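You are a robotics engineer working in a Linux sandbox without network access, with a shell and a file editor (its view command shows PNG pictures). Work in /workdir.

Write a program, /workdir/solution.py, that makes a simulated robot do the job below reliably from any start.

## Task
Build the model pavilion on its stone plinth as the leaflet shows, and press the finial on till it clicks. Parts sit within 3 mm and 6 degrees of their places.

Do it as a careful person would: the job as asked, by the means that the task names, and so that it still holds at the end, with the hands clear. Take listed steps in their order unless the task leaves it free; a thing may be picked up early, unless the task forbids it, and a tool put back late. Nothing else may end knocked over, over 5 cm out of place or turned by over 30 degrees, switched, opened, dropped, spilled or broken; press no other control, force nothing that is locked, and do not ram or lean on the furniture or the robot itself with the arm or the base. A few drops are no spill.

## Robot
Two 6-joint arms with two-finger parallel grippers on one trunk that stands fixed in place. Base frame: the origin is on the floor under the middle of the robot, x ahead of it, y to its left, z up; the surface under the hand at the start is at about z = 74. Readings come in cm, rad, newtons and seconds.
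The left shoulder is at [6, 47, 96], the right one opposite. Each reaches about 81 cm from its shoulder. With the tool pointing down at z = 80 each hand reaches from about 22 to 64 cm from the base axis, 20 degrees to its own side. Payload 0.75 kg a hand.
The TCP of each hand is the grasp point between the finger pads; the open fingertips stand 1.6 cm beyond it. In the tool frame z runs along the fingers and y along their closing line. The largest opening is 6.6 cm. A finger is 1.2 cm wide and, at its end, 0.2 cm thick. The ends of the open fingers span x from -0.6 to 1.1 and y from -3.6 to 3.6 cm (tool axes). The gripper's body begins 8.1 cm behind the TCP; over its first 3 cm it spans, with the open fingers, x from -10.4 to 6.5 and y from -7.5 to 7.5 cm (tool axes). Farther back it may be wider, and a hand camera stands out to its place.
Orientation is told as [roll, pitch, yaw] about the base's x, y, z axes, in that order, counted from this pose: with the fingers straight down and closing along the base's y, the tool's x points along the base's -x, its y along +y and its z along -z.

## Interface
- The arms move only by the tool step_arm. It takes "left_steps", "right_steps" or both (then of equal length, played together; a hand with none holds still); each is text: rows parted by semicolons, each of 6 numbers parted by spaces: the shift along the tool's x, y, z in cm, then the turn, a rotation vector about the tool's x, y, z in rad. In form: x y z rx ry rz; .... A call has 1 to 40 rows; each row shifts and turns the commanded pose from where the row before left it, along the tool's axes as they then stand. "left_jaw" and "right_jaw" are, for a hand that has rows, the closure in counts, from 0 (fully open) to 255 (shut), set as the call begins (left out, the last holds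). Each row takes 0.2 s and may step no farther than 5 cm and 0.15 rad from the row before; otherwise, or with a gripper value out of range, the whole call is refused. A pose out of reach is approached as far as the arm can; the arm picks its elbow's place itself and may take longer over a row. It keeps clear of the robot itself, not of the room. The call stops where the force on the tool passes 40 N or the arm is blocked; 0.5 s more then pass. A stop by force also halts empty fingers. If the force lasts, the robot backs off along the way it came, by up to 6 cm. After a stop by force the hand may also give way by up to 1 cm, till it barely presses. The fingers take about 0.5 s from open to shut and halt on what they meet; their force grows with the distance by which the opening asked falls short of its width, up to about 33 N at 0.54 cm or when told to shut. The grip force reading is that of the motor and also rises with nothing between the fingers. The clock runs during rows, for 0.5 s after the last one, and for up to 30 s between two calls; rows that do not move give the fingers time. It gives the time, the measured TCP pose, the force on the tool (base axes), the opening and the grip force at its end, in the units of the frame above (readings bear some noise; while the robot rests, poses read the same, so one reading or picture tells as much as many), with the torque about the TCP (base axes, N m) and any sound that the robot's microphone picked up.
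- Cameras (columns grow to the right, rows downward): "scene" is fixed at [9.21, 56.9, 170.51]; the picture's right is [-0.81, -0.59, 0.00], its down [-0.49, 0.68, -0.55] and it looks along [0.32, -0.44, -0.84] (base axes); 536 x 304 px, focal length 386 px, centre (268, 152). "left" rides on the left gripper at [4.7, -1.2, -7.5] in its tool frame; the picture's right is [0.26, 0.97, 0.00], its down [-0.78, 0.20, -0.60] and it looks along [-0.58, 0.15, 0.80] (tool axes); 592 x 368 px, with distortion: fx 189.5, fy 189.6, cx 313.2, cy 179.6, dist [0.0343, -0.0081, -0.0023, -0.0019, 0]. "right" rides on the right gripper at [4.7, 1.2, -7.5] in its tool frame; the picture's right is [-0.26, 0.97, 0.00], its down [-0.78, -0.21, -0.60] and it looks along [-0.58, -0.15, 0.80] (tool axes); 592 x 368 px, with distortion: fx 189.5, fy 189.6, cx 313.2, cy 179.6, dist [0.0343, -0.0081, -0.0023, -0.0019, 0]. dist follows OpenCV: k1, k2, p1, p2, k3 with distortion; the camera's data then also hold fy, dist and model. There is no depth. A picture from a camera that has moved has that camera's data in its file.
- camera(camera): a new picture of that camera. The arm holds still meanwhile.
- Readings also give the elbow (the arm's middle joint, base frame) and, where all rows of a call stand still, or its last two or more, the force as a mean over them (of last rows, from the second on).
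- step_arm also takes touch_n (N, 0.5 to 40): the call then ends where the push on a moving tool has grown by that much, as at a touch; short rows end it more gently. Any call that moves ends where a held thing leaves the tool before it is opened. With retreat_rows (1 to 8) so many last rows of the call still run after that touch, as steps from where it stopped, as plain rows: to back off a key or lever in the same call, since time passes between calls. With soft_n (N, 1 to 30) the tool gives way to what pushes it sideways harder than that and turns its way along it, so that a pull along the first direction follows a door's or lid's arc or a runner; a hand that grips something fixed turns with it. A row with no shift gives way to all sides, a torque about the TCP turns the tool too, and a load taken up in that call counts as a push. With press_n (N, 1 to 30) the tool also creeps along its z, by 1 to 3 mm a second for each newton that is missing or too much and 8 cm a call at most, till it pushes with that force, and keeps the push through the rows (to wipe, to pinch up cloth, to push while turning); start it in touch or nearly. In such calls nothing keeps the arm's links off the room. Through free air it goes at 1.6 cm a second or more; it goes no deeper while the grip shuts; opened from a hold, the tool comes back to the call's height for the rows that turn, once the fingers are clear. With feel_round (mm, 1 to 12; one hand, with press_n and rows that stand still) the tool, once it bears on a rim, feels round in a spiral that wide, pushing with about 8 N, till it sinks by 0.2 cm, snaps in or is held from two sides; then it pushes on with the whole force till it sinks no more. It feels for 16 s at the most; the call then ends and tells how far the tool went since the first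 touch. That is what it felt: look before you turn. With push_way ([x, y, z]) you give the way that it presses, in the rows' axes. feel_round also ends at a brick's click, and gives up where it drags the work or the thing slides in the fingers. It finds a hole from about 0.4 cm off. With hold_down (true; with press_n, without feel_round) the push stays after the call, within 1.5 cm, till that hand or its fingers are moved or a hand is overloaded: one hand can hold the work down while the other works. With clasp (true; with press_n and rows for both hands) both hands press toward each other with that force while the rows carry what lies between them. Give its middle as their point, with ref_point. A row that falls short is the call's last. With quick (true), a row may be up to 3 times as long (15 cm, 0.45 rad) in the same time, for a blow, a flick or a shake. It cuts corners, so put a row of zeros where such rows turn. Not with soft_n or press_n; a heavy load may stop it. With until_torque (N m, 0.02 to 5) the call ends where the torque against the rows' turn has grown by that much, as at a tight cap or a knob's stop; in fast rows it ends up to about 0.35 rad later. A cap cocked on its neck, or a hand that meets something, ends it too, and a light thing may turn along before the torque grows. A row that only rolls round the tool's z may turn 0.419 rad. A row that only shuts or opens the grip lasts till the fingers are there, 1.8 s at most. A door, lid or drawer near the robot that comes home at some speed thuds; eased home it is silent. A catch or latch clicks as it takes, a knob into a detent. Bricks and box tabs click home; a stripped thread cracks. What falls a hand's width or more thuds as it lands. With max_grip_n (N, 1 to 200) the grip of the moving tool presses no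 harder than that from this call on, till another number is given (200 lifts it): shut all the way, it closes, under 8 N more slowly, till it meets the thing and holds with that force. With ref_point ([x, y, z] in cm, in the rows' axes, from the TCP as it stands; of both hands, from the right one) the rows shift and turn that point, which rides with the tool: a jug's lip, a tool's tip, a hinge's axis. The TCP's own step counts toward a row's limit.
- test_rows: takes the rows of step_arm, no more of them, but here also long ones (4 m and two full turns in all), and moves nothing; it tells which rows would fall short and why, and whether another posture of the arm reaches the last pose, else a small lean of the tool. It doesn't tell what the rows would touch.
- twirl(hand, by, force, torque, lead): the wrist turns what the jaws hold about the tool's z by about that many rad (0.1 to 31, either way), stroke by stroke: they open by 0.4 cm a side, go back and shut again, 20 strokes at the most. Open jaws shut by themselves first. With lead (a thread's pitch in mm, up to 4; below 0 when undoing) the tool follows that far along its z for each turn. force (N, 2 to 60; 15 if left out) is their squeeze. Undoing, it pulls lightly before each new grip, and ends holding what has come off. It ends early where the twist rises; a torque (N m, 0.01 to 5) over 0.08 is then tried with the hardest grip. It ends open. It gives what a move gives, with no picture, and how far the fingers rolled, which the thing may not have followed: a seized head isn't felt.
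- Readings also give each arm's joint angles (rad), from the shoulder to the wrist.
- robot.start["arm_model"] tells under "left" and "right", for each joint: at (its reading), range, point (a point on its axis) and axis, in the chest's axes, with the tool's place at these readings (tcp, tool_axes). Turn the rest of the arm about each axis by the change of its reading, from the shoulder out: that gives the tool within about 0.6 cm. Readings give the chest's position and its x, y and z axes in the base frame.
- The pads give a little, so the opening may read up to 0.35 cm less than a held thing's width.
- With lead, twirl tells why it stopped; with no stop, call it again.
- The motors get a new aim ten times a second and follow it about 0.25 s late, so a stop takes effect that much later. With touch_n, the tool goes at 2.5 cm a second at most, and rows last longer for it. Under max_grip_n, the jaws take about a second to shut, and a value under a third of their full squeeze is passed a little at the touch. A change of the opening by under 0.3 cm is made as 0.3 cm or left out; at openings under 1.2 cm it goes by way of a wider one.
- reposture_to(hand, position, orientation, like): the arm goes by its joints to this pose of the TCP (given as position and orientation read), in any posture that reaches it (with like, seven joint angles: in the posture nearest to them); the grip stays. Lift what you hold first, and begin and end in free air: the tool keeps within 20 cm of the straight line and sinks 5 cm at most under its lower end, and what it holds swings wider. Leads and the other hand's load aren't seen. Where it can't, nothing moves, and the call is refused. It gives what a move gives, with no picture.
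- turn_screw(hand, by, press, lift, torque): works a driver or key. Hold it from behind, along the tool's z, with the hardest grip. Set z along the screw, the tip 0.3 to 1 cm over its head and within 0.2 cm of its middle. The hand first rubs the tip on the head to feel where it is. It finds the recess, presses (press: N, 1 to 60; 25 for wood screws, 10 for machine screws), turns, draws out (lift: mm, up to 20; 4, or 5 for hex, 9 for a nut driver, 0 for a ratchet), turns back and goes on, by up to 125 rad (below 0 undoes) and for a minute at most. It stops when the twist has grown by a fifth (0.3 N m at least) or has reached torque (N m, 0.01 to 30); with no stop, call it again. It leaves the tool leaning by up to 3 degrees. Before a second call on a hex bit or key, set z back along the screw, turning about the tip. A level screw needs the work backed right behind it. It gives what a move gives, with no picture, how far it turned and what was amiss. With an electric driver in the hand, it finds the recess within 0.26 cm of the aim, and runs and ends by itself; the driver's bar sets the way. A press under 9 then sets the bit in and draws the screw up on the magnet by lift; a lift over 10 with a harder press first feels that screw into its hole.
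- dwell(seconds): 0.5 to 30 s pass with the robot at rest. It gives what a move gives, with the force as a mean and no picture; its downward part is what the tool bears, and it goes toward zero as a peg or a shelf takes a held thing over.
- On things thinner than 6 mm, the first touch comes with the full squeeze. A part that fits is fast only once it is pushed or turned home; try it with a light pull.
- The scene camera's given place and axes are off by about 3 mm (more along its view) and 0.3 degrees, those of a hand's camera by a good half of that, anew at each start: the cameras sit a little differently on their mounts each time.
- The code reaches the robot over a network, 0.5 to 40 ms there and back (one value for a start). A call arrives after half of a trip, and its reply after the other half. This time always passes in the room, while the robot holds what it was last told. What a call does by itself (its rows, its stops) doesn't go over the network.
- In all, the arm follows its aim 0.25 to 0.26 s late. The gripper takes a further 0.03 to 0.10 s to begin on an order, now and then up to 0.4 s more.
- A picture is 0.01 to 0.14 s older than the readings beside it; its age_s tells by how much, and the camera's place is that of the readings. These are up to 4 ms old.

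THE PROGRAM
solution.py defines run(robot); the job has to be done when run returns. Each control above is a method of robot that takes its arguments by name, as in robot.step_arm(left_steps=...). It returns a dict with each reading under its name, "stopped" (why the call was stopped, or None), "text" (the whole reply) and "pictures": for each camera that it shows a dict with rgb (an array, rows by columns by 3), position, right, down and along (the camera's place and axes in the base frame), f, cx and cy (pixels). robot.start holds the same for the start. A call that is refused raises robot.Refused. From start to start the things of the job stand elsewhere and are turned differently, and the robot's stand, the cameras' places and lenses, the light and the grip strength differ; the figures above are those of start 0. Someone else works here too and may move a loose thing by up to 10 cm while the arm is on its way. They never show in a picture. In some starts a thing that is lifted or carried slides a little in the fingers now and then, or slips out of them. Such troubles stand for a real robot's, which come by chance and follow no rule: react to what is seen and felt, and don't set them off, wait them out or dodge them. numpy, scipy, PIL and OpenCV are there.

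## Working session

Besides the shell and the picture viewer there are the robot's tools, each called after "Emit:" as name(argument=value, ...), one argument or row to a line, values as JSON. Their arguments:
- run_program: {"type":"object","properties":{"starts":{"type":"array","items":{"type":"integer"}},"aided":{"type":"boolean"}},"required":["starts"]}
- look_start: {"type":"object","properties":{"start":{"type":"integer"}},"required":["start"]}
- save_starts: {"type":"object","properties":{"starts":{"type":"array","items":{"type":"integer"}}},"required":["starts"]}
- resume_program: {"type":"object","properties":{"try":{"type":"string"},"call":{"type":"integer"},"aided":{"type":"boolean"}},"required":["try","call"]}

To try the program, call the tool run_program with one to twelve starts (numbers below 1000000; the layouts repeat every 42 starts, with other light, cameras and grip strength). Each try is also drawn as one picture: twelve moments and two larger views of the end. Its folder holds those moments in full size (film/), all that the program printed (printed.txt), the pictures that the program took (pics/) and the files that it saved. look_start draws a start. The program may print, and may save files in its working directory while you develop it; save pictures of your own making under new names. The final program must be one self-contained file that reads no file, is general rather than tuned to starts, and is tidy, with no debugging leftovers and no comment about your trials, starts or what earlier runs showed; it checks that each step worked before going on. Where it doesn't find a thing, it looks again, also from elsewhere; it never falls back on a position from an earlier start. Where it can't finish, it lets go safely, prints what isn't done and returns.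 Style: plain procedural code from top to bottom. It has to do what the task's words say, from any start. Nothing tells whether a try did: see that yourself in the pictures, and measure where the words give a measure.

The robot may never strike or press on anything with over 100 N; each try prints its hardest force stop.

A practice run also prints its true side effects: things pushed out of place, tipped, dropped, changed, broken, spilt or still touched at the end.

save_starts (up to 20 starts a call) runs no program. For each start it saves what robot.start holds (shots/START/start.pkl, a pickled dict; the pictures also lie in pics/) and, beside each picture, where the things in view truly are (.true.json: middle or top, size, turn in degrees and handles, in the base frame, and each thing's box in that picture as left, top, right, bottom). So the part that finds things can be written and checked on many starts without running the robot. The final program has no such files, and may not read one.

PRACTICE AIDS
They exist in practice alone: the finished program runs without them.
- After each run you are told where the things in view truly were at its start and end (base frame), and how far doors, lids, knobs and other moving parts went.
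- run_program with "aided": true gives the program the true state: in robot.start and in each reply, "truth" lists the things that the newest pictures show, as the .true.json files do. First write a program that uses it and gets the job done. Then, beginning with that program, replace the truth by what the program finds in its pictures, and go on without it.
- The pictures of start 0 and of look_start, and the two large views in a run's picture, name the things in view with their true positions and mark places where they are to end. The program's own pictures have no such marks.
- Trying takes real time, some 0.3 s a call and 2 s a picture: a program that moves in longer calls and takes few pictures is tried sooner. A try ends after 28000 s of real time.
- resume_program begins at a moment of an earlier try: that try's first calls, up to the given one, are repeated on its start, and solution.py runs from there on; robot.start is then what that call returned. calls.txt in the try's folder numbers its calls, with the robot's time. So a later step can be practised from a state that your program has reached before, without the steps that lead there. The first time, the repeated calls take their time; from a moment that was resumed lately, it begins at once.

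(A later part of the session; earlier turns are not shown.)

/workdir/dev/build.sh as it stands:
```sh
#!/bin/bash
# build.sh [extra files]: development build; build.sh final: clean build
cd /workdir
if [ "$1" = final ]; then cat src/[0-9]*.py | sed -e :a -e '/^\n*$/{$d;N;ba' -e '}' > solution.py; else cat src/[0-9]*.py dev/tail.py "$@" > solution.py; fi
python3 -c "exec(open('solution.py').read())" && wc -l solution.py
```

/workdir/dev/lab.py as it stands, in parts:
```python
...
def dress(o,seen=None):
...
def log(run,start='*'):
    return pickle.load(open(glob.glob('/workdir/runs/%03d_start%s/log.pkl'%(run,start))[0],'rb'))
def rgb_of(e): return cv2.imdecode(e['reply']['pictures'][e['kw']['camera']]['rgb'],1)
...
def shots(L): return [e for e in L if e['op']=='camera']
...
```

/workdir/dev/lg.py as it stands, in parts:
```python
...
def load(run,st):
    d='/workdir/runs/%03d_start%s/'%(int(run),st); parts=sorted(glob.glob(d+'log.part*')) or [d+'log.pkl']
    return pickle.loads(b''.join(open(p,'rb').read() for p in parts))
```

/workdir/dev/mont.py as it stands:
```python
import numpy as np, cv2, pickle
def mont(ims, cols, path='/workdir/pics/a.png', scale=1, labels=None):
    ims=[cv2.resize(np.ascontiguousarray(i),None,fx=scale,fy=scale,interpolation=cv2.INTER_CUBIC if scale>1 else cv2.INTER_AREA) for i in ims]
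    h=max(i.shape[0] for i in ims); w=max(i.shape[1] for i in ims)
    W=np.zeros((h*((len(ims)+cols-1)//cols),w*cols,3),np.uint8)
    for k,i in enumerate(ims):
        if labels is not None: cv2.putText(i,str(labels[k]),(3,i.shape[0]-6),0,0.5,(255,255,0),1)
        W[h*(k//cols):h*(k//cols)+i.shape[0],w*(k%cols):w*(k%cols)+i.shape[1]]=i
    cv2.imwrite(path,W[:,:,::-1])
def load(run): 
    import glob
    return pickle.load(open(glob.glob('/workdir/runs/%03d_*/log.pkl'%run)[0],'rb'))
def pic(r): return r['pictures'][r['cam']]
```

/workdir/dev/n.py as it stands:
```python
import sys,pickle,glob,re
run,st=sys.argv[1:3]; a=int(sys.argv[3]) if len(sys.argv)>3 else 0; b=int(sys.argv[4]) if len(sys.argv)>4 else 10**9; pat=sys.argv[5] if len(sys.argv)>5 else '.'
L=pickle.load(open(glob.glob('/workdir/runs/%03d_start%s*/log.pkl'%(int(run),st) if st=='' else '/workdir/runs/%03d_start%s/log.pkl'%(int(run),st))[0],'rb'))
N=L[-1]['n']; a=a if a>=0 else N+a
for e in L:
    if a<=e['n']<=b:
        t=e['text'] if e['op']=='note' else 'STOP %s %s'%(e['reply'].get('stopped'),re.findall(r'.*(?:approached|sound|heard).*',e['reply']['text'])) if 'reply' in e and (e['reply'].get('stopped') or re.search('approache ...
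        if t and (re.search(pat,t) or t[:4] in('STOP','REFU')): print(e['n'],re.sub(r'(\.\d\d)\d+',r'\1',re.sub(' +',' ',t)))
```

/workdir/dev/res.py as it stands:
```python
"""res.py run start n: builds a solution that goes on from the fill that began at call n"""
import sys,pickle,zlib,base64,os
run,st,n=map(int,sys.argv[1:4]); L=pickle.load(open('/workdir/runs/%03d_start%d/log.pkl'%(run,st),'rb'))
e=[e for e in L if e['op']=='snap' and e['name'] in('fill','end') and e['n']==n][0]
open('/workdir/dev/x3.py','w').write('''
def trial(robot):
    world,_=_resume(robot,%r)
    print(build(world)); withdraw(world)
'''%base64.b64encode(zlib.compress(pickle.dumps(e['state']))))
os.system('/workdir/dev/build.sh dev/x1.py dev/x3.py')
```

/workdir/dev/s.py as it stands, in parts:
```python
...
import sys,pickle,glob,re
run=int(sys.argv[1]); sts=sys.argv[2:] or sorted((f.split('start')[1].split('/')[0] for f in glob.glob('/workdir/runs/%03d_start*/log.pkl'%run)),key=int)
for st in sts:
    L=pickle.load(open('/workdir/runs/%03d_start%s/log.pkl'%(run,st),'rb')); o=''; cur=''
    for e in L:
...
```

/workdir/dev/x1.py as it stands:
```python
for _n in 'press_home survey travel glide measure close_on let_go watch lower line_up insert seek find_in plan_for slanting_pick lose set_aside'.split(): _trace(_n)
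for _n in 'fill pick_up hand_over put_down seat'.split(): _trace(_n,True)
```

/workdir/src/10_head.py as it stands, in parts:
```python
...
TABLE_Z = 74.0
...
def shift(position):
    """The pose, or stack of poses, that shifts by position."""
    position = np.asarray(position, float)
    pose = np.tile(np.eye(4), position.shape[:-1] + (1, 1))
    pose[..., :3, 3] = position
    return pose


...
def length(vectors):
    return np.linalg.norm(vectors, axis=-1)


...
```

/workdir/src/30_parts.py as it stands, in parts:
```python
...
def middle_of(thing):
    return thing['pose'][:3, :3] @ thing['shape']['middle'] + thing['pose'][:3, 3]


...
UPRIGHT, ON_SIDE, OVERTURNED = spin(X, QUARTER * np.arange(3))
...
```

```bash
cd /workdir/dev; python3 - <<'E'
import re
def sub(f,a,b):
    s=open(f).read(); assert a in s,(f,a); open(f,'w').write(s.replace(a,b))
sub('lab.py',"pickle.load(open(glob.glob('/workdir/runs/%03d_start%s/log.pkl'%(run,start))[0],'rb'))","__import__('lg').load(run,start)")
sub('n.py',"pickle.load(open(glob.glob('/workdir/runs/%03d_start%s*/log.pkl'%(int(run),st) if st=='' else '/workdir/runs/%03d_start%s/log.pkl'%(int(run),st))[0],'rb'))","__import__('lg').load(run,st)")
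sub('res.py',"pickle.load(open('/workdir/runs/%03d_start%d/log.pkl'%(run,st),'rb'))","__import__('lg').load(run,st)")
sub('s.py',"pickle.load(open('/workdir/runs/%03d_start%s/log.pkl'%(run,st),'rb'))","__import__('lg').load(run,st)")
sub('s.py',"glob.glob('/workdir/runs/%03d_start*/log.pkl'%run))","glob.glob('/workdir/runs/%03d_start*/calls.txt'%run))")
E
python3 s.py 29; python3 n.py 30 9 | tail -22 | cut -c1-200; cat lab.py feas.py show.py
```

```text
14| be0:pwv^v. be86:pwv. la163:pv. la204:pv. sm251:pv. fi290:pv<snap>_. 
95  lower [ -0.57 0.12 -7.10 17.82 -17.26 0.54] True 0
96  lower [ -0.06 -0.09 -5.71 17.22 -18.34 1.81] True 0
97  lower [ 0.23 -0.03 -3.18 16.11 -20.76 0.63] True 0
98  lower [ -0.57 0.04 -0.81 17.92 -11.09 2.74] True 0
99  lower [ -0.71 -0.03 -0.78 15.35 -10.74 3.00] True 1
100  lower [ -0.8 -0.08 -0.78 15.35 -10.73 3.01] True 2
101 lower[85] left [0. 0. 0.] [0.06 0.06 9. ] 0.80 0.06 -> None 0.2s
103 measure[101] -> [0.75 0.95 0.88] 0.8s
103  height 0.06 [ 0.10 -0.06 0.60 28.81 42.58 -1.90]
103 insert[83] left table@ -> True 1.7s
105 glide[104] left -> True 0.0s
106 glide[105] left -> True 0.0s
106 let_go[103] left 5.34 -> None 0.0s
108 measure[106] -> [0.9 0.96 0.89] 0.5s
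108  height 0.01 [ 0.46 0.07 0.13 22.36 -12.15 38.64]
108 seat[75] left table@ -> None 5.6s
108  height 0.01 [ 0.46 0.07 0.13 22.36 -12.15 38.64]
108 fill[67] table@ -> True 7.4s
108 plan_for[108] [3] 0.00 -> plan(inf left railing@[33.4 15.4 75. ]) 5.8s
108 fill[108] railing@ -> False 5.8s
110 travel[108] right [ 0. -0.35 1.75 0. 1.45 0. ] -> True 0.4s
112 travel[108] left [ 0. -0.35 1.75 0. 1.45 0. ] -> True 1.0s
import os; os.environ["OPENBLAS_NUM_THREADS"]=os.environ["OMP_NUM_THREADS"]="1"
import sys,glob,pickle,time,os
sys.path.insert(0,'/workdir/dev')
from mont import *
for f in sorted(glob.glob('/workdir/src/[0-9]*.py')): exec(compile(open(f).read(),f,'exec'))
np.set_printoptions(linewidth=200,suppress=True,precision=3)
def read_joints(r,h):
    T=shift(np.array(r[h+'_position'])-SHOULDER[h]); T[:3,:3]=Rotation.from_euler('xyz',r[h+'_orientation']).as_matrix()@np.diag([-1.,1,-1])
    return backward(T)
X14=pickle.load(open('/workdir/dev/X14.pkl','rb'))
def oldview(r):
    h=r['cam']; p=pic(r); arm={'hand':h,'errors':X14[h],'joints':read_joints(r['read'],h),'lens':lens(p),'drift':np.eye(4)}
    v=make_view(p,tool_pose(arm)@camera_mount(h,X14[h]),finger_mask(arm,r['read'][h+'_width'])); v['rgb']=p['rgb']; v['arm']=arm; v['blockers']=[]
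    return v
def overlay(v,things,scene=None,size=(440,330),match=True,zoom=None,at=None):
    scene=scene or things
    rgb=(255*(v['light']/65535)**(1/2.2)).astype(np.uint8)
    P,ok=project(v,carry(things[0]['pose'],things[0]['shape']['points']) if at is None else at)
    P=np.clip(P,0,v['size']); lo,hi=P.min(0)-8,P.max(0)+8; c=(lo+hi)/2; k=zoom or min(7,(np.array(size)/(hi-lo)).min())
    o=np.array(size)/2-k*c
    im=cv2.warpAffine(rgb,np.c_[k*np.eye(2),o],size,flags=cv2.INTER_CUBIC)
    for t in things:
        e=outline(v,t,scene); off,s=match_edges(v,e,3)
        for p,b,r,d,g in zip(e['pixels'],e['border'],e['rim'],off,s):
            col=((0,255,255) if b or r else (60,60,255)) if g and abs(d)<1 else ((255,0,255) if b or r else (160,160,160))
            cv2.circle(im,tuple((16*(k*p+o)).astype(int)),16,col,-1,cv2.LINE_AA,4)
    return im
def ray(v,uv):
    K=np.array([[v['focal'][0],0,v['centre'][0]],[0,v['focal'][1],v['centre'][1]],[0,0,1]])
    n=cv2.undistortPoints(np.array(uv,float).reshape(-1,1,2),K,v['distortion']).ravel()
    return unit(v['pose'][:3,:3]@np.r_[n,1])
def tri(obs):
    A=0;b=0
    for v,uv in obs:
        d=ray(v,uv); M=np.eye(3)-np.outer(d,d); A=A+M; b=b+M@v['pose'][:3,3]
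    return np.linalg.solve(A,b)
def fit_shape(views,build,par,poses,extra=(),slack=(.3,.3,.02,.002,.002,.05),its=6,sd=0.3,vs=(.04,.04,.04,.002,.002,.002)):
    """joint fit of shape parameters, poses and views"""
    names=list(par); x=np.array([par[n] for n in names],float); x0=x.copy()
    things=[{'shape':build(**par),'pose':p} for p in poses]; scene=things+list(extra)
    fit(views,[([t],np.diag(slack)) for t in things],scene,(10,6,4),vs)
    n=len(x); N=n+6*len(things)+6*len(views); tot=np.zeros(N)
    from scipy.spatial import cKDTree
    for it in range(its):
        span=[6,4,3,3,2,2,2,2,2,2][it]; sh=build(**dict(zip(names,x)))
        for t in things: t['shape']=sh
        D=[]
        key=lambda E:np.c_[E[:,:3],E[:,6:9]+E[:,9:12]]
        for k in range(n):
            E2=build(**dict(zip(names,x+1e-3*np.eye(n)[k])))['edges']; d,i=cKDTree(key(E2)).query(key(sh['edges']))
            D.append(np.where((d<0.02)[:,None],(E2[i,:3]-sh['edges'][:,:3])/1e-3,0))
        D=np.array(D); Js=[];ms=[]
        for vi,v in enumerate(views):
            for ti,t in enumerate(things):
                e=outline(v,t,scene); off,s=match_edges(v,e,span); P=e['points'][s]
                pull=np.stack([((project(v,P+0.001*a)[0]-e['pixels'][s])*e['normals'][s]).sum(1)/0.001 for a in np.eye(3)],1)
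                J=np.zeros((len(P),N)); J[:,:n]=np.einsum('kij,ij->ik',D[:,e['index'][s]]@t['pose'][:3,:3].T,pull)*sd
                J[:,n+6*ti:n+6*ti+6]=np.c_[pull,np.cross(P-t['pose'][:3,3],pull)]*slack
                o=n+6*len(things)+6*vi; J[:,o:o+6]=-np.c_[pull,np.cross(P-v['pose'][:3,3],pull)]*vs
                Js.append(J);ms.append(off[s])
        sp=.15+.15*span; J=np.vstack(Js)/sp; m=np.concatenate(ms)/sp; st=np.zeros(N)
        for soft in (6,3,2,2):
            w=1/(1+((m-J@st)/soft)**2); H=(J.T*w)@J+np.eye(N); st=np.linalg.solve(H,(J.T*w)@m-tot)
        tot+=st; x=x+st[:n]*sd
        for ti,t in enumerate(things): t['pose']=nudged(t['pose'],st[n+6*ti:n+6*ti+6]*slack)
        for vi,v in enumerate(views): o=n+6*len(things)+6*vi; v['pose']=nudged(v['pose'],st[o:o+6]*vs)
    er=np.sqrt(np.diag(np.linalg.inv(H)))[:n]*sd
    print(', '.join('%s=%.3f(%.3f)'%a for a in zip(names,x,er)),'med px %.2f'%(np.median(abs(m-J@st))*sp),'agree',[round(float(agreement(views,t,scene)),2) for t in things],things[0]['pose'][:3,3])
    return things
def place_at(x,y,z,yaw): return shift([x,y,z])@spin(Z,np.radians(yaw))

def dress(o,seen=None):
    seen=set() if seen is None else seen
    if id(o) in seen: return o
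    if isinstance(o,dict):
        seen.add(id(o))
        for v in list(o.values()): dress(v,seen)
        if 'kind' in o and 'pose' in o: o['shape']=SHAPES[o['kind']]
    elif isinstance(o,(list,tuple)):
        for v in o: dress(v,seen)
    return o
def log(run,start='*'):
    return __import__('lg').load(run,start)
def rgb_of(e): return cv2.imdecode(e['reply']['pictures'][e['kw']['camera']]['rgb'],1)
def view_of(e,world=None):
    w=dress(e['world']); h=e['kw']['camera']; p=dict(e['reply']['pictures'][h],rgb=rgb_of(e))
    if world:
        for k in HANDS: w['arms'][k]['errors']=world['arms'][k]['errors']
    class R:
        def camera(s,camera): return {'pictures':{h:p}}
    v=look(dict(w,robot=R()),w['arms'][h]); v['rgb']=p['rgb']; v['n']=e['n']; return v
def shots(L): return [e for e in L if e['op']=='camera']
def notes(L,a=0,b=1e9):
    for e in L:
        if e['op']=='note' and a<=e['n']<=b: print(e['n'],e['text'])
def note(*a): print(*a)
def resurvey(L,G):
    """runs survey again on logged pictures"""
    S=shots(L); w=dress(pickle.loads(pickle.dumps(S[0]['world']))); w['things']=[]
    S=[e for e in S if len(e['world']['things'])<3][:20]
    V=[view_of(e,w) for e in S]; first=[v for v,e in zip(V,S) if not e['world']['things']]
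    keep={k:G[k] for k in ('overview','views_around','park')}
    G['overview']=lambda *a:list(first); G['park']=lambda *a:None
    G['views_around']=lambda w,arm,*a:[v for v in V[len(first):] if v['hand']==arm['hand']]
    ok=survey(w,0); G.update(keep)
    return ok,w,V
G=globals()
def eul(T): return Rotation.from_matrix(T[:3,:3]).as_euler('xyz',True)
def surveyed(st):
    w,V=dress(pickle.load(open('/workdir/dev/sv%d.pkl'%st,'rb')))
    for v in V:
        n=colours_in(v)
        v.update(light=n['light'],maps=n['maps'],blind=v['blind'])
    return w,V
SV=[14,3,11,31,38,35,22]
def layout(st): 
    w=dress(pickle.load(open('/workdir/dev/layouts.pkl','rb'))[st])
    for a in w['arms'].values(): a['joints']=DRAWN_IN.copy()
    w['front']=min(carry(t['pose'],t['shape']['points'])[:,0].min() for t in w['things'])
    return w
if os.path.exists('/workdir/pics/a.png'): os.remove('/workdir/pics/a.png')

MM=np.array([10,10,10,1000,1000,1000])
def upgrade(w):
    rack=[t for t in w['things'] if t['kind']=='rack']
    for t in w['things']:
        if 'site' in t: continue
        if 'place' in t: t['site']='plinth'
        elif t['kind']=='rack': t.update(site='rack',place=UPRIGHT)
        elif rack and not among(t,[a['held'] for a in w['arms'].values()]):
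            for k,p in IN_RACK:
                if k==t['kind'] and length((rack[0]['pose']@p-t['pose'])[:3,3])<1: t.update(site='rack',place=p)
    return w
def replayed(L,n,count=2):
    """the world before the measurement whose first picture is call n, with a robot that gives its pictures"""
    S=[e for e in shots(L) if e['n']>=n][:count]; w=fixed_places(upgrade(dress(pickle.loads(pickle.dumps(S[-1]["world"])))))
    P={e['kw']['camera']:dict(e['reply']['pictures'][e['kw']['camera']],rgb=rgb_of(e)) for e in S}
    class R:
        def camera(s,camera): return {'pictures':P}
    w['robot']=R(); return w,[w['arms'][e['kw']['camera']] for e in S]
def fixed_places(w):
    for t in w['things']:
        if t.get('site')=='plinth' and t['kind'] in ('large roof','lantern','small roof'):
            t['place']=t['place'].copy(); t['place'][2,3]={'large roof':11.9,'lantern':16.3,'small roof':19.4}[t['kind']]
    return w
def spied(f,*a):
    V=[]; _l=G['look']
    def look(w,a):
        v=_l(w,a); V.append(v); return v
    G['look']=look
    try: r=f(*a)
    finally: G['look']=_l
    return r,V
def truths(e,word): return [t for t in e['reply'].get('truth',[]) if word in str(t.get('name') or t.get('thing'))]
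exec(open('/workdir/dev/lab.py').read())
for st in map(int,sys.argv[1:]):
    w=layout(st); w['plinth']['place']=UPRIGHT; upgrade(w); o=[]; t=time.time()
    for slot in open_slots(w):
        kind=slot['kind']; goal=goal_of(w,slot)
        p=plan_for(w,[x for x in w['things'] if x['kind']==kind and x.get('site')!='plinth'],goal,0)
        o.append('%s%s%.1f'%('s'*('squared' in p),p['arm']['hand'][0],p['cost'])); p['part'].update(pose=goal,place=slot['place'],site='plinth')
    print('%2d'%st,' '.join('%5s'%x for x in o),'%.0fs'%(time.time()-t),flush=True)
"""show.py run start n... [kind] : overlays of the state after the fit that followed pictures n"""
exec(open('/workdir/dev/lab.py').read())
ims=[]; lab=[]; size=(360,270); cols=4; full=False; pre=False; kind=None; raw=False
for a in sys.argv[1:]:
    if ':' in a: L=log(*map(int,a.split(':'))); continue
    if a in('full','zoom'): full=a=='full'; continue
    if a in('pre','post'): pre=a=='pre'; continue
    if a=='raw': raw=not raw; continue
    if a=='big': size=(592,368); cols=2; continue
    if not a.isdigit(): kind=a.replace('_',' ') if a!='any' else None; continue
    k=[i for i,e in enumerate(L) if e['op']=='camera' and e['n']>=int(a)][0]; e=L[k]; v=view_of(e); w=e['world']
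    m=[x for x in L[k:] if x['op']=='fit']
    part=None
    if m and m[0]['n']-e['n']<2:
        w2=dress(m[0]['world']); part=w['things'][m[0]['part']]
        if not pre: v=view_of(dict(e,world=w2)); w=w2; part=w['things'][m[0]['part']]
    if kind or not part:
        part=min([t for t in w['things'] if kind in(None,t['kind'])],key=lambda t:length(middle_of(t)-carry(v['pose'],np.array([[0,-3,10.]]))[0]))
    th=[part]+[t for t in without(w['things'],part) if full or length(middle_of(t)-middle_of(part))<t['shape']['radius']+4]
    if full: im=overlay(v,[] if raw else th,w['things'],size,zoom=size[0]/592,at=carry(v['pose'],np.array([[-.9,.2,10.]])))
    else: im=overlay(v,[] if raw else th,w['things'],size,at=carry(part['pose'],part['shape']['points'])[:,None].repeat(2,1).reshape(-1,3)-np.tile([[0,0,0],[0,0,2.]],(len(part['shape']['points']),1)))
    ims.append(im); lab.append('%d %s'%(e['n'],v['hand'][0]))
mont(ims,min(cols,len(ims)),labels=lab)
```

```bash
cd /workdir; dev/build.sh dev/x1.py
```

```text
1998 solution.py
```

Emit:
run_program(
  starts=[1,4,10,15,18,19,20,21],
  aided=true,
)

```text
start 1: the program ran to its end; ended at 1722 s after 1619 calls; force stops 0; side effects: none; picture: runs/031_start1/film.png
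truly, at the start (base frame, cm): 
truly, at the end (base frame, cm): stone plinth middle [44.7, -2.6, 75.2], turned -79.0 degrees; pavilion column middle [52.2, -6.8, 80.7], turned 12.0 degrees; pavilion column middle [39.4, 2.0, 80.7], turned -126.0 degrees; pavilion column middle [41.3, -8.9, 80.7], turned 24.0 degrees; pavilion railing middle [46.8, -7.6, 77.7], turned 11.0 degrees; pavilion railing middle [51.2, -1.3, 77.7], turned 101.0 degrees; model table middle [45.8, -2.4, 77.5], turned -68.0 degrees; large pavilion roof middle [45.8, -2.4, 88.5], turned -170.0 degrees; pavilion lantern middle [45.8, -2.4, 92.2], turned -80.0 degrees; small pavilion roof middle [45.8, -2.3, 96.1], turned 100.0 degrees; roof finial middle [45.8, -2.3, 99.7], turned 175.0 degrees
The pavilion is built.
calls 1619 pictures 317 cpu 178 real 3438

start 4: the program ran to its end; ended at 1870 s after 1728 calls; force stops 0; side effects: none; picture: runs/031_start4/film.png
truly, at the start (base frame, cm): 
truly, at the end (base frame, cm): stone plinth middle [48.9, 2.7, 75.2], turned -72.0 degrees; pavilion column middle [56.9, -0.5, 80.7], turned 0.0 degrees; pavilion column middle [46.4, -3.9, 80.7], turned -57.0 degrees; pavilion column middle [43.0, 6.6, 80.7], turned 62.0 degrees; pavilion column middle [53.5, 10.0, 80.7], turned -162.0 degrees; pavilion railing middle [48.2, 8.2, 77.7], turned -162.0 degrees; pavilion railing middle [55.0, 4.7, 77.7], turned -72.0 degrees; pavilion railing middle [51.6, -2.2, 77.7], turned -162.0 degrees; model table middle [50.0, 3.0, 77.5], turned 117.0 degrees; large pavilion roof middle [50.1, 3.0, 88.5], turned -72.0 degrees; small pavilion roof middle [50.0, 2.9, 96.1], turned -73.0 degrees; roof finial middle [50.0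, 2.9, 99.7], turned -88.0 degrees; parts holder middle [35.5, 28.2, 74.9], turned -84.0 degrees
The pavilion is built.
calls 1728 pictures 365 cpu 227 real 3847

start 10: the program ran to its end; ended at 1646 s after 1305 calls; force stops 0; side effects: none; picture: runs/031_start10/film.png
truly, at the start (base frame, cm): 
truly, at the end (base frame, cm): stone plinth middle [51.7, -9.8, 75.2], turned -88.0 degrees; pavilion column middle [47.2, -4.4, 80.7], turned 105.0 degrees; pavilion column middle [53.5, -6.5, 77.2], turned -66.0 degrees; pavilion column middle [47.5, -15.4, 80.7], turned 45.0 degrees; pavilion column middle [58.4, -15.1, 80.7], turned 16.0 degrees; pavilion railing middle [52.9, -15.2, 77.7], turned -179.0 degrees; pavilion railing middle [58.5, -9.6, 77.7], turned -88.0 degrees; pavilion railing middle [52.6, -3.6, 78.0], turned -178.0 degrees; model table middle [52.8, -9.7, 77.5], turned 27.0 degrees; pavilion beam middle [57.2, -9.7, 80.5], turned -94.0 degrees; pavilion beam middle [67.0, 12.6, 74.7], turned -88.0 degrees; pavilion beam middle [59.2, 20.8, 74.7], turned -77.0 degrees; large pavilion roof middle [56.5, -31.9, 76.6], turned -9.0 degrees; pavilion lantern middle [64.5, -47.1, 75.9], turned -132.0 degrees; small pavilion roof middle [37.0, -35.6, 76.7], turned -58.0 degrees; roof finial middle [34.2, -52.7, 75.1], turned 153.0 degrees
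RuntimeError('slot takes too long') (1954, 'f')
calls 1305 pictures 271 cpu 216 real 3090

start 15: the program ran to its end; ended at 1132 s after 809 calls; force stops 0; side effects: none; picture: runs/031_start15/film.png
truly, at the start (base frame, cm): 
truly, at the end (base frame, cm): stone plinth middle [33.8, -12.4, 75.2], turned 13.0 degrees; pavilion column middle [27.0, -7.2, 80.7], turned -62.0 degrees; pavilion column middle [29.5, -17.9, 80.7], turned 12.0 degrees; pavilion column middle [37.7, -4.8, 80.7], turned 163.0 degrees; pavilion railing middle [28.5, -13.7, 80.2], turned 105.0 degrees; pavilion railing middle [32.3, -6.0, 77.7], turned 13.0 degrees; pavilion railing middle [39.0, -10.1, 77.7], turned 103.0 degrees; model table middle [33.6, -11.3, 77.5], turned -61.0 degrees; large pavilion roof middle [33.6, -11.3, 88.5], turned -168.0 degrees; pavilion lantern middle [30.6, -30.6, 75.9], turned -157.0 degrees; small pavilion roof middle [26.5, -51.5, 76.7], turned 74.0 degrees; roof finial middle [36.5, -53.0, 75.1], turned 164.0 degrees
Not done. Still to be placed: lantern, small roof, finial
calls 809 pictures 163 cpu 123 real 1980

start 18: the program ran to its end; ended at 1672 s after 1313 calls; force stops 0; side effects: none; picture: runs/031_start18/film.png
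truly, at the start (base frame, cm): stone plinth middle [55.9, 7.9, 75.2], turned 93.0 degrees; pavilion column middle [40.3, 43.9, 80.2], turned -90.0 degrees; pavilion column middle [40.3, 38.3, 80.2], turned -90.0 degrees; pavilion column middle [34.7, 43.8, 80.2], turned -90.0 degrees; pavilion column middle [34.7, 38.2, 80.2], turned -90.0 degrees; pavilion railing middle [37.6, 33.1, 77.1], turned 0.0 degrees; pavilion railing middle [37.6, 28.6, 77.1], turned 0.0 degrees; pavilion railing middle [37.7, 24.1, 77.1], turned 0.0 degrees; model table middle [49.7, 31.3, 75.9], turned 179.0 degrees; pavilion beam middle [51.0, 46.9, 74.7], turned 93.0 degrees; pavilion beam middle [67.0, 39.4, 74.7], turned 92.0 degrees; pavilion beam middle [56.9, 33.7, 74.7], turned -81.0 degrees; pavilion beam middle [63.0, 34.7, 74.7], turned -94.0 degrees; large pavilion roof middle [54.9, -15.2, 76.6], turned 170.0 degrees; pavilion lantern middle [38.2, 1.3, 75.9], turned 97.0 degrees; small pavilion roof middle [40.2, -36.5, 76.7], turned 122.0 degrees
truly, at the end (base frame, cm): stone plinth middle [55.9, 7.9, 75.2], turned 93.0 degrees; pavilion column middle [60.6, 2.6, 80.7], turned -12.0 degrees; pavilion column middle [60.1, 13.6, 80.7], turned 19.0 degrees; pavilion column middle [49.1, 13.0, 80.7], turned 22.0 degrees; pavilion column middle [49.7, 2.0, 80.7], turned 168.0 degrees; pavilion railing middle [49.4, 7.6, 77.7], turned 93.0 degrees; pavilion railing middle [55.1, 2.3, 77.7], turned -177.0 degrees; model table middle [54.8, 7.9, 77.5], turned 83.0 degrees; pavilion beam middle [60.3, 8.1, 85.9], turned 93.0 degrees; pavilion beam middle [49.4, 7.5, 85.9], turned 93.0 degrees; pavilion beam middle [55.2, 2.3, 85.9], turned 3.0 degrees; pavilion beam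 middle [54.6, 13.3, 85.9], turned 3.0 degrees; large pavilion roof middle [55.6, -22.6, 76.6], turned -31.0 degrees; pavilion lantern middle [38.2, 1.3, 75.9], turned 97.0 degrees; small pavilion roof middle [40.2, -36.5, 76.7], turned 122.0 degrees; roof finial middle [35.2, -8.2, 75.1], turned 47.0 degrees
Not done. Still to be placed: large roof, lantern, small roof, finial
calls 1313 pictures 253 cpu 143 real 2885

start 19: the program ran to its end; ended at 1340 s after 1144 calls; force stops 0; side effects: none; picture: runs/031_start19/film.png
truly, at the start (base frame, cm): stone plinth middle [58.0, -13.2, 75.2], turned -5.0 degrees; pavilion column middle [40.8, 17.3, 80.2], turned -92.0 degrees; pavilion column middle [40.6, 11.7, 80.2], turned -92.0 degrees; pavilion column middle [35.2, 17.6, 80.2], turned -92.0 degrees; pavilion column middle [35.0, 12.0, 80.2], turned -92.0 degrees; pavilion railing middle [37.6, 6.7, 77.1], turned -2.0 degrees; pavilion railing middle [37.4, 2.2, 77.1], turned -2.0 degrees; pavilion railing middle [37.2, -2.3, 77.1], turned -2.0 degrees; model table middle [67.5, 19.7, 75.9], turned -20.0 degrees; pavilion beam middle [39.7, 26.8, 74.7], turned -19.0 degrees; pavilion beam middle [50.8, 13.9, 74.7], turned -103.0 degrees; pavilion beam middle [56.6, 6.6, 74.7], turned -98.0 degrees; pavilion beam middle [62.6, 15.9, 74.7], turned -89.0 degrees; large pavilion roof middle [56.6, -44.2, 76.6], turned -100.0 degrees; pavilion lantern middle [31.8, -16.6, 75.9], turned -133.0 degrees; small pavilion roof middle [36.5, -41.7, 76.7], turned 36.0 degrees
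truly, at the end (base frame, cm): stone plinth middle [58.0, -13.2, 75.2], turned -5.0 degrees; pavilion column middle [52.1, -17.1, 80.7], turned -50.0 degrees; pavilion column middle [63.1, -18.0, 80.7], turned -52.0 degrees; pavilion column middle [53.0, -6.1, 80.7], turned 175.0 degrees; pavilion column middle [64.0, -7.0, 80.7], turned -137.0 degrees; pavilion railing middle [52.5, -11.7, 77.7], turned 85.0 degrees; pavilion railing middle [63.5, -12.6, 77.7], turned 85.0 degrees; pavilion railing middle [58.4, -6.6, 77.7], turned -5.0 degrees; model table middle [58.1, -12.1, 77.5], turned 6.0 degrees; pavilion beam middle [58.5, -6.6, 85.9], turned -5.0 degrees; pavilion beam middle [57.6, -17.6, 85.9], turned 176.0 degrees; pavilion beam middle [63.4, -12.5, 86.6], turned -92.0 degrees; pavilion beam middle [62.6, 15.9, 74.7], turned -89.0 degrees; large pavilion roof middle [56.6, -44.2, 76.6], turned -100.0 degrees; pavilion lantern middle [31.8, -16.6, 75.9], turned -133.0 degrees; small pavilion roof middle [36.5, -41.7, 76.7], turned 36.0 degrees
Not done. Still to be placed: beam, beam, large roof, lantern, small roof, finial
calls 1144 pictures 247 cpu 133 real 2386

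start 20: the program ran to its end; ended at 1676 s after 1348 calls; force stops 0; side effects: pv beam is still touched; picture: runs/031_start20/film.png
truly, at the start (base frame, cm): 
truly, at the end (base frame, cm): stone plinth middle [48.2, -6.6, 75.2], turned 87.0 degrees; pavilion column middle [52.3, -12.3, 80.7], turned -152.0 degrees; pavilion column middle [52.9, -1.3, 80.7], turned 113.0 degrees; pavilion column middle [41.3, -11.6, 80.7], turned -170.0 degrees; pavilion column middle [42.0, -0.7, 80.7], turned 143.0 degrees; pavilion railing middle [46.7, -12.0, 77.7], turned 177.0 degrees; pavilion railing middle [41.6, -5.9, 78.1], turned -93.0 degrees; pavilion railing middle [47.5, -1.0, 77.7], turned -3.0 degrees; model table middle [47.1, -6.5, 77.5], turned 153.0 degrees; pavilion beam middle [41.7, -6.2, 85.9], turned -93.0 degrees; pavilion beam middle [52.5, -6.9, 85.9], turned -94.0 degrees; pavilion beam middle [47.5, -1.0, 85.9], turned -4.0 degrees; pavilion beam middle [46.7, -11.6, 87.8], turned 176.0 degrees; large pavilion roof middle [59.9, -28.0, 76.6], turned 90.0 degrees; pavilion lantern middle [36.2, -25.2, 75.9], turned 155.0 degrees; small pavilion roof middle [37.7, -42.1, 76.7], turned -130.0 degrees
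RuntimeError('slot takes too long') (1954, 'f')
calls 1348 pictures 264 cpu 176 real 3285

start 21: the program ran to its end; ended at 1419 s after 1304 calls; force stops 0; side effects: pv beam is still touched; picture: runs/031_start21/film.png
truly, at the start (base frame, cm): 
truly, at the end (base frame, cm): 
RuntimeError('slot takes too long') (1954, 'f')
calls 1304 pictures 269 cpu 157 real 2754
```

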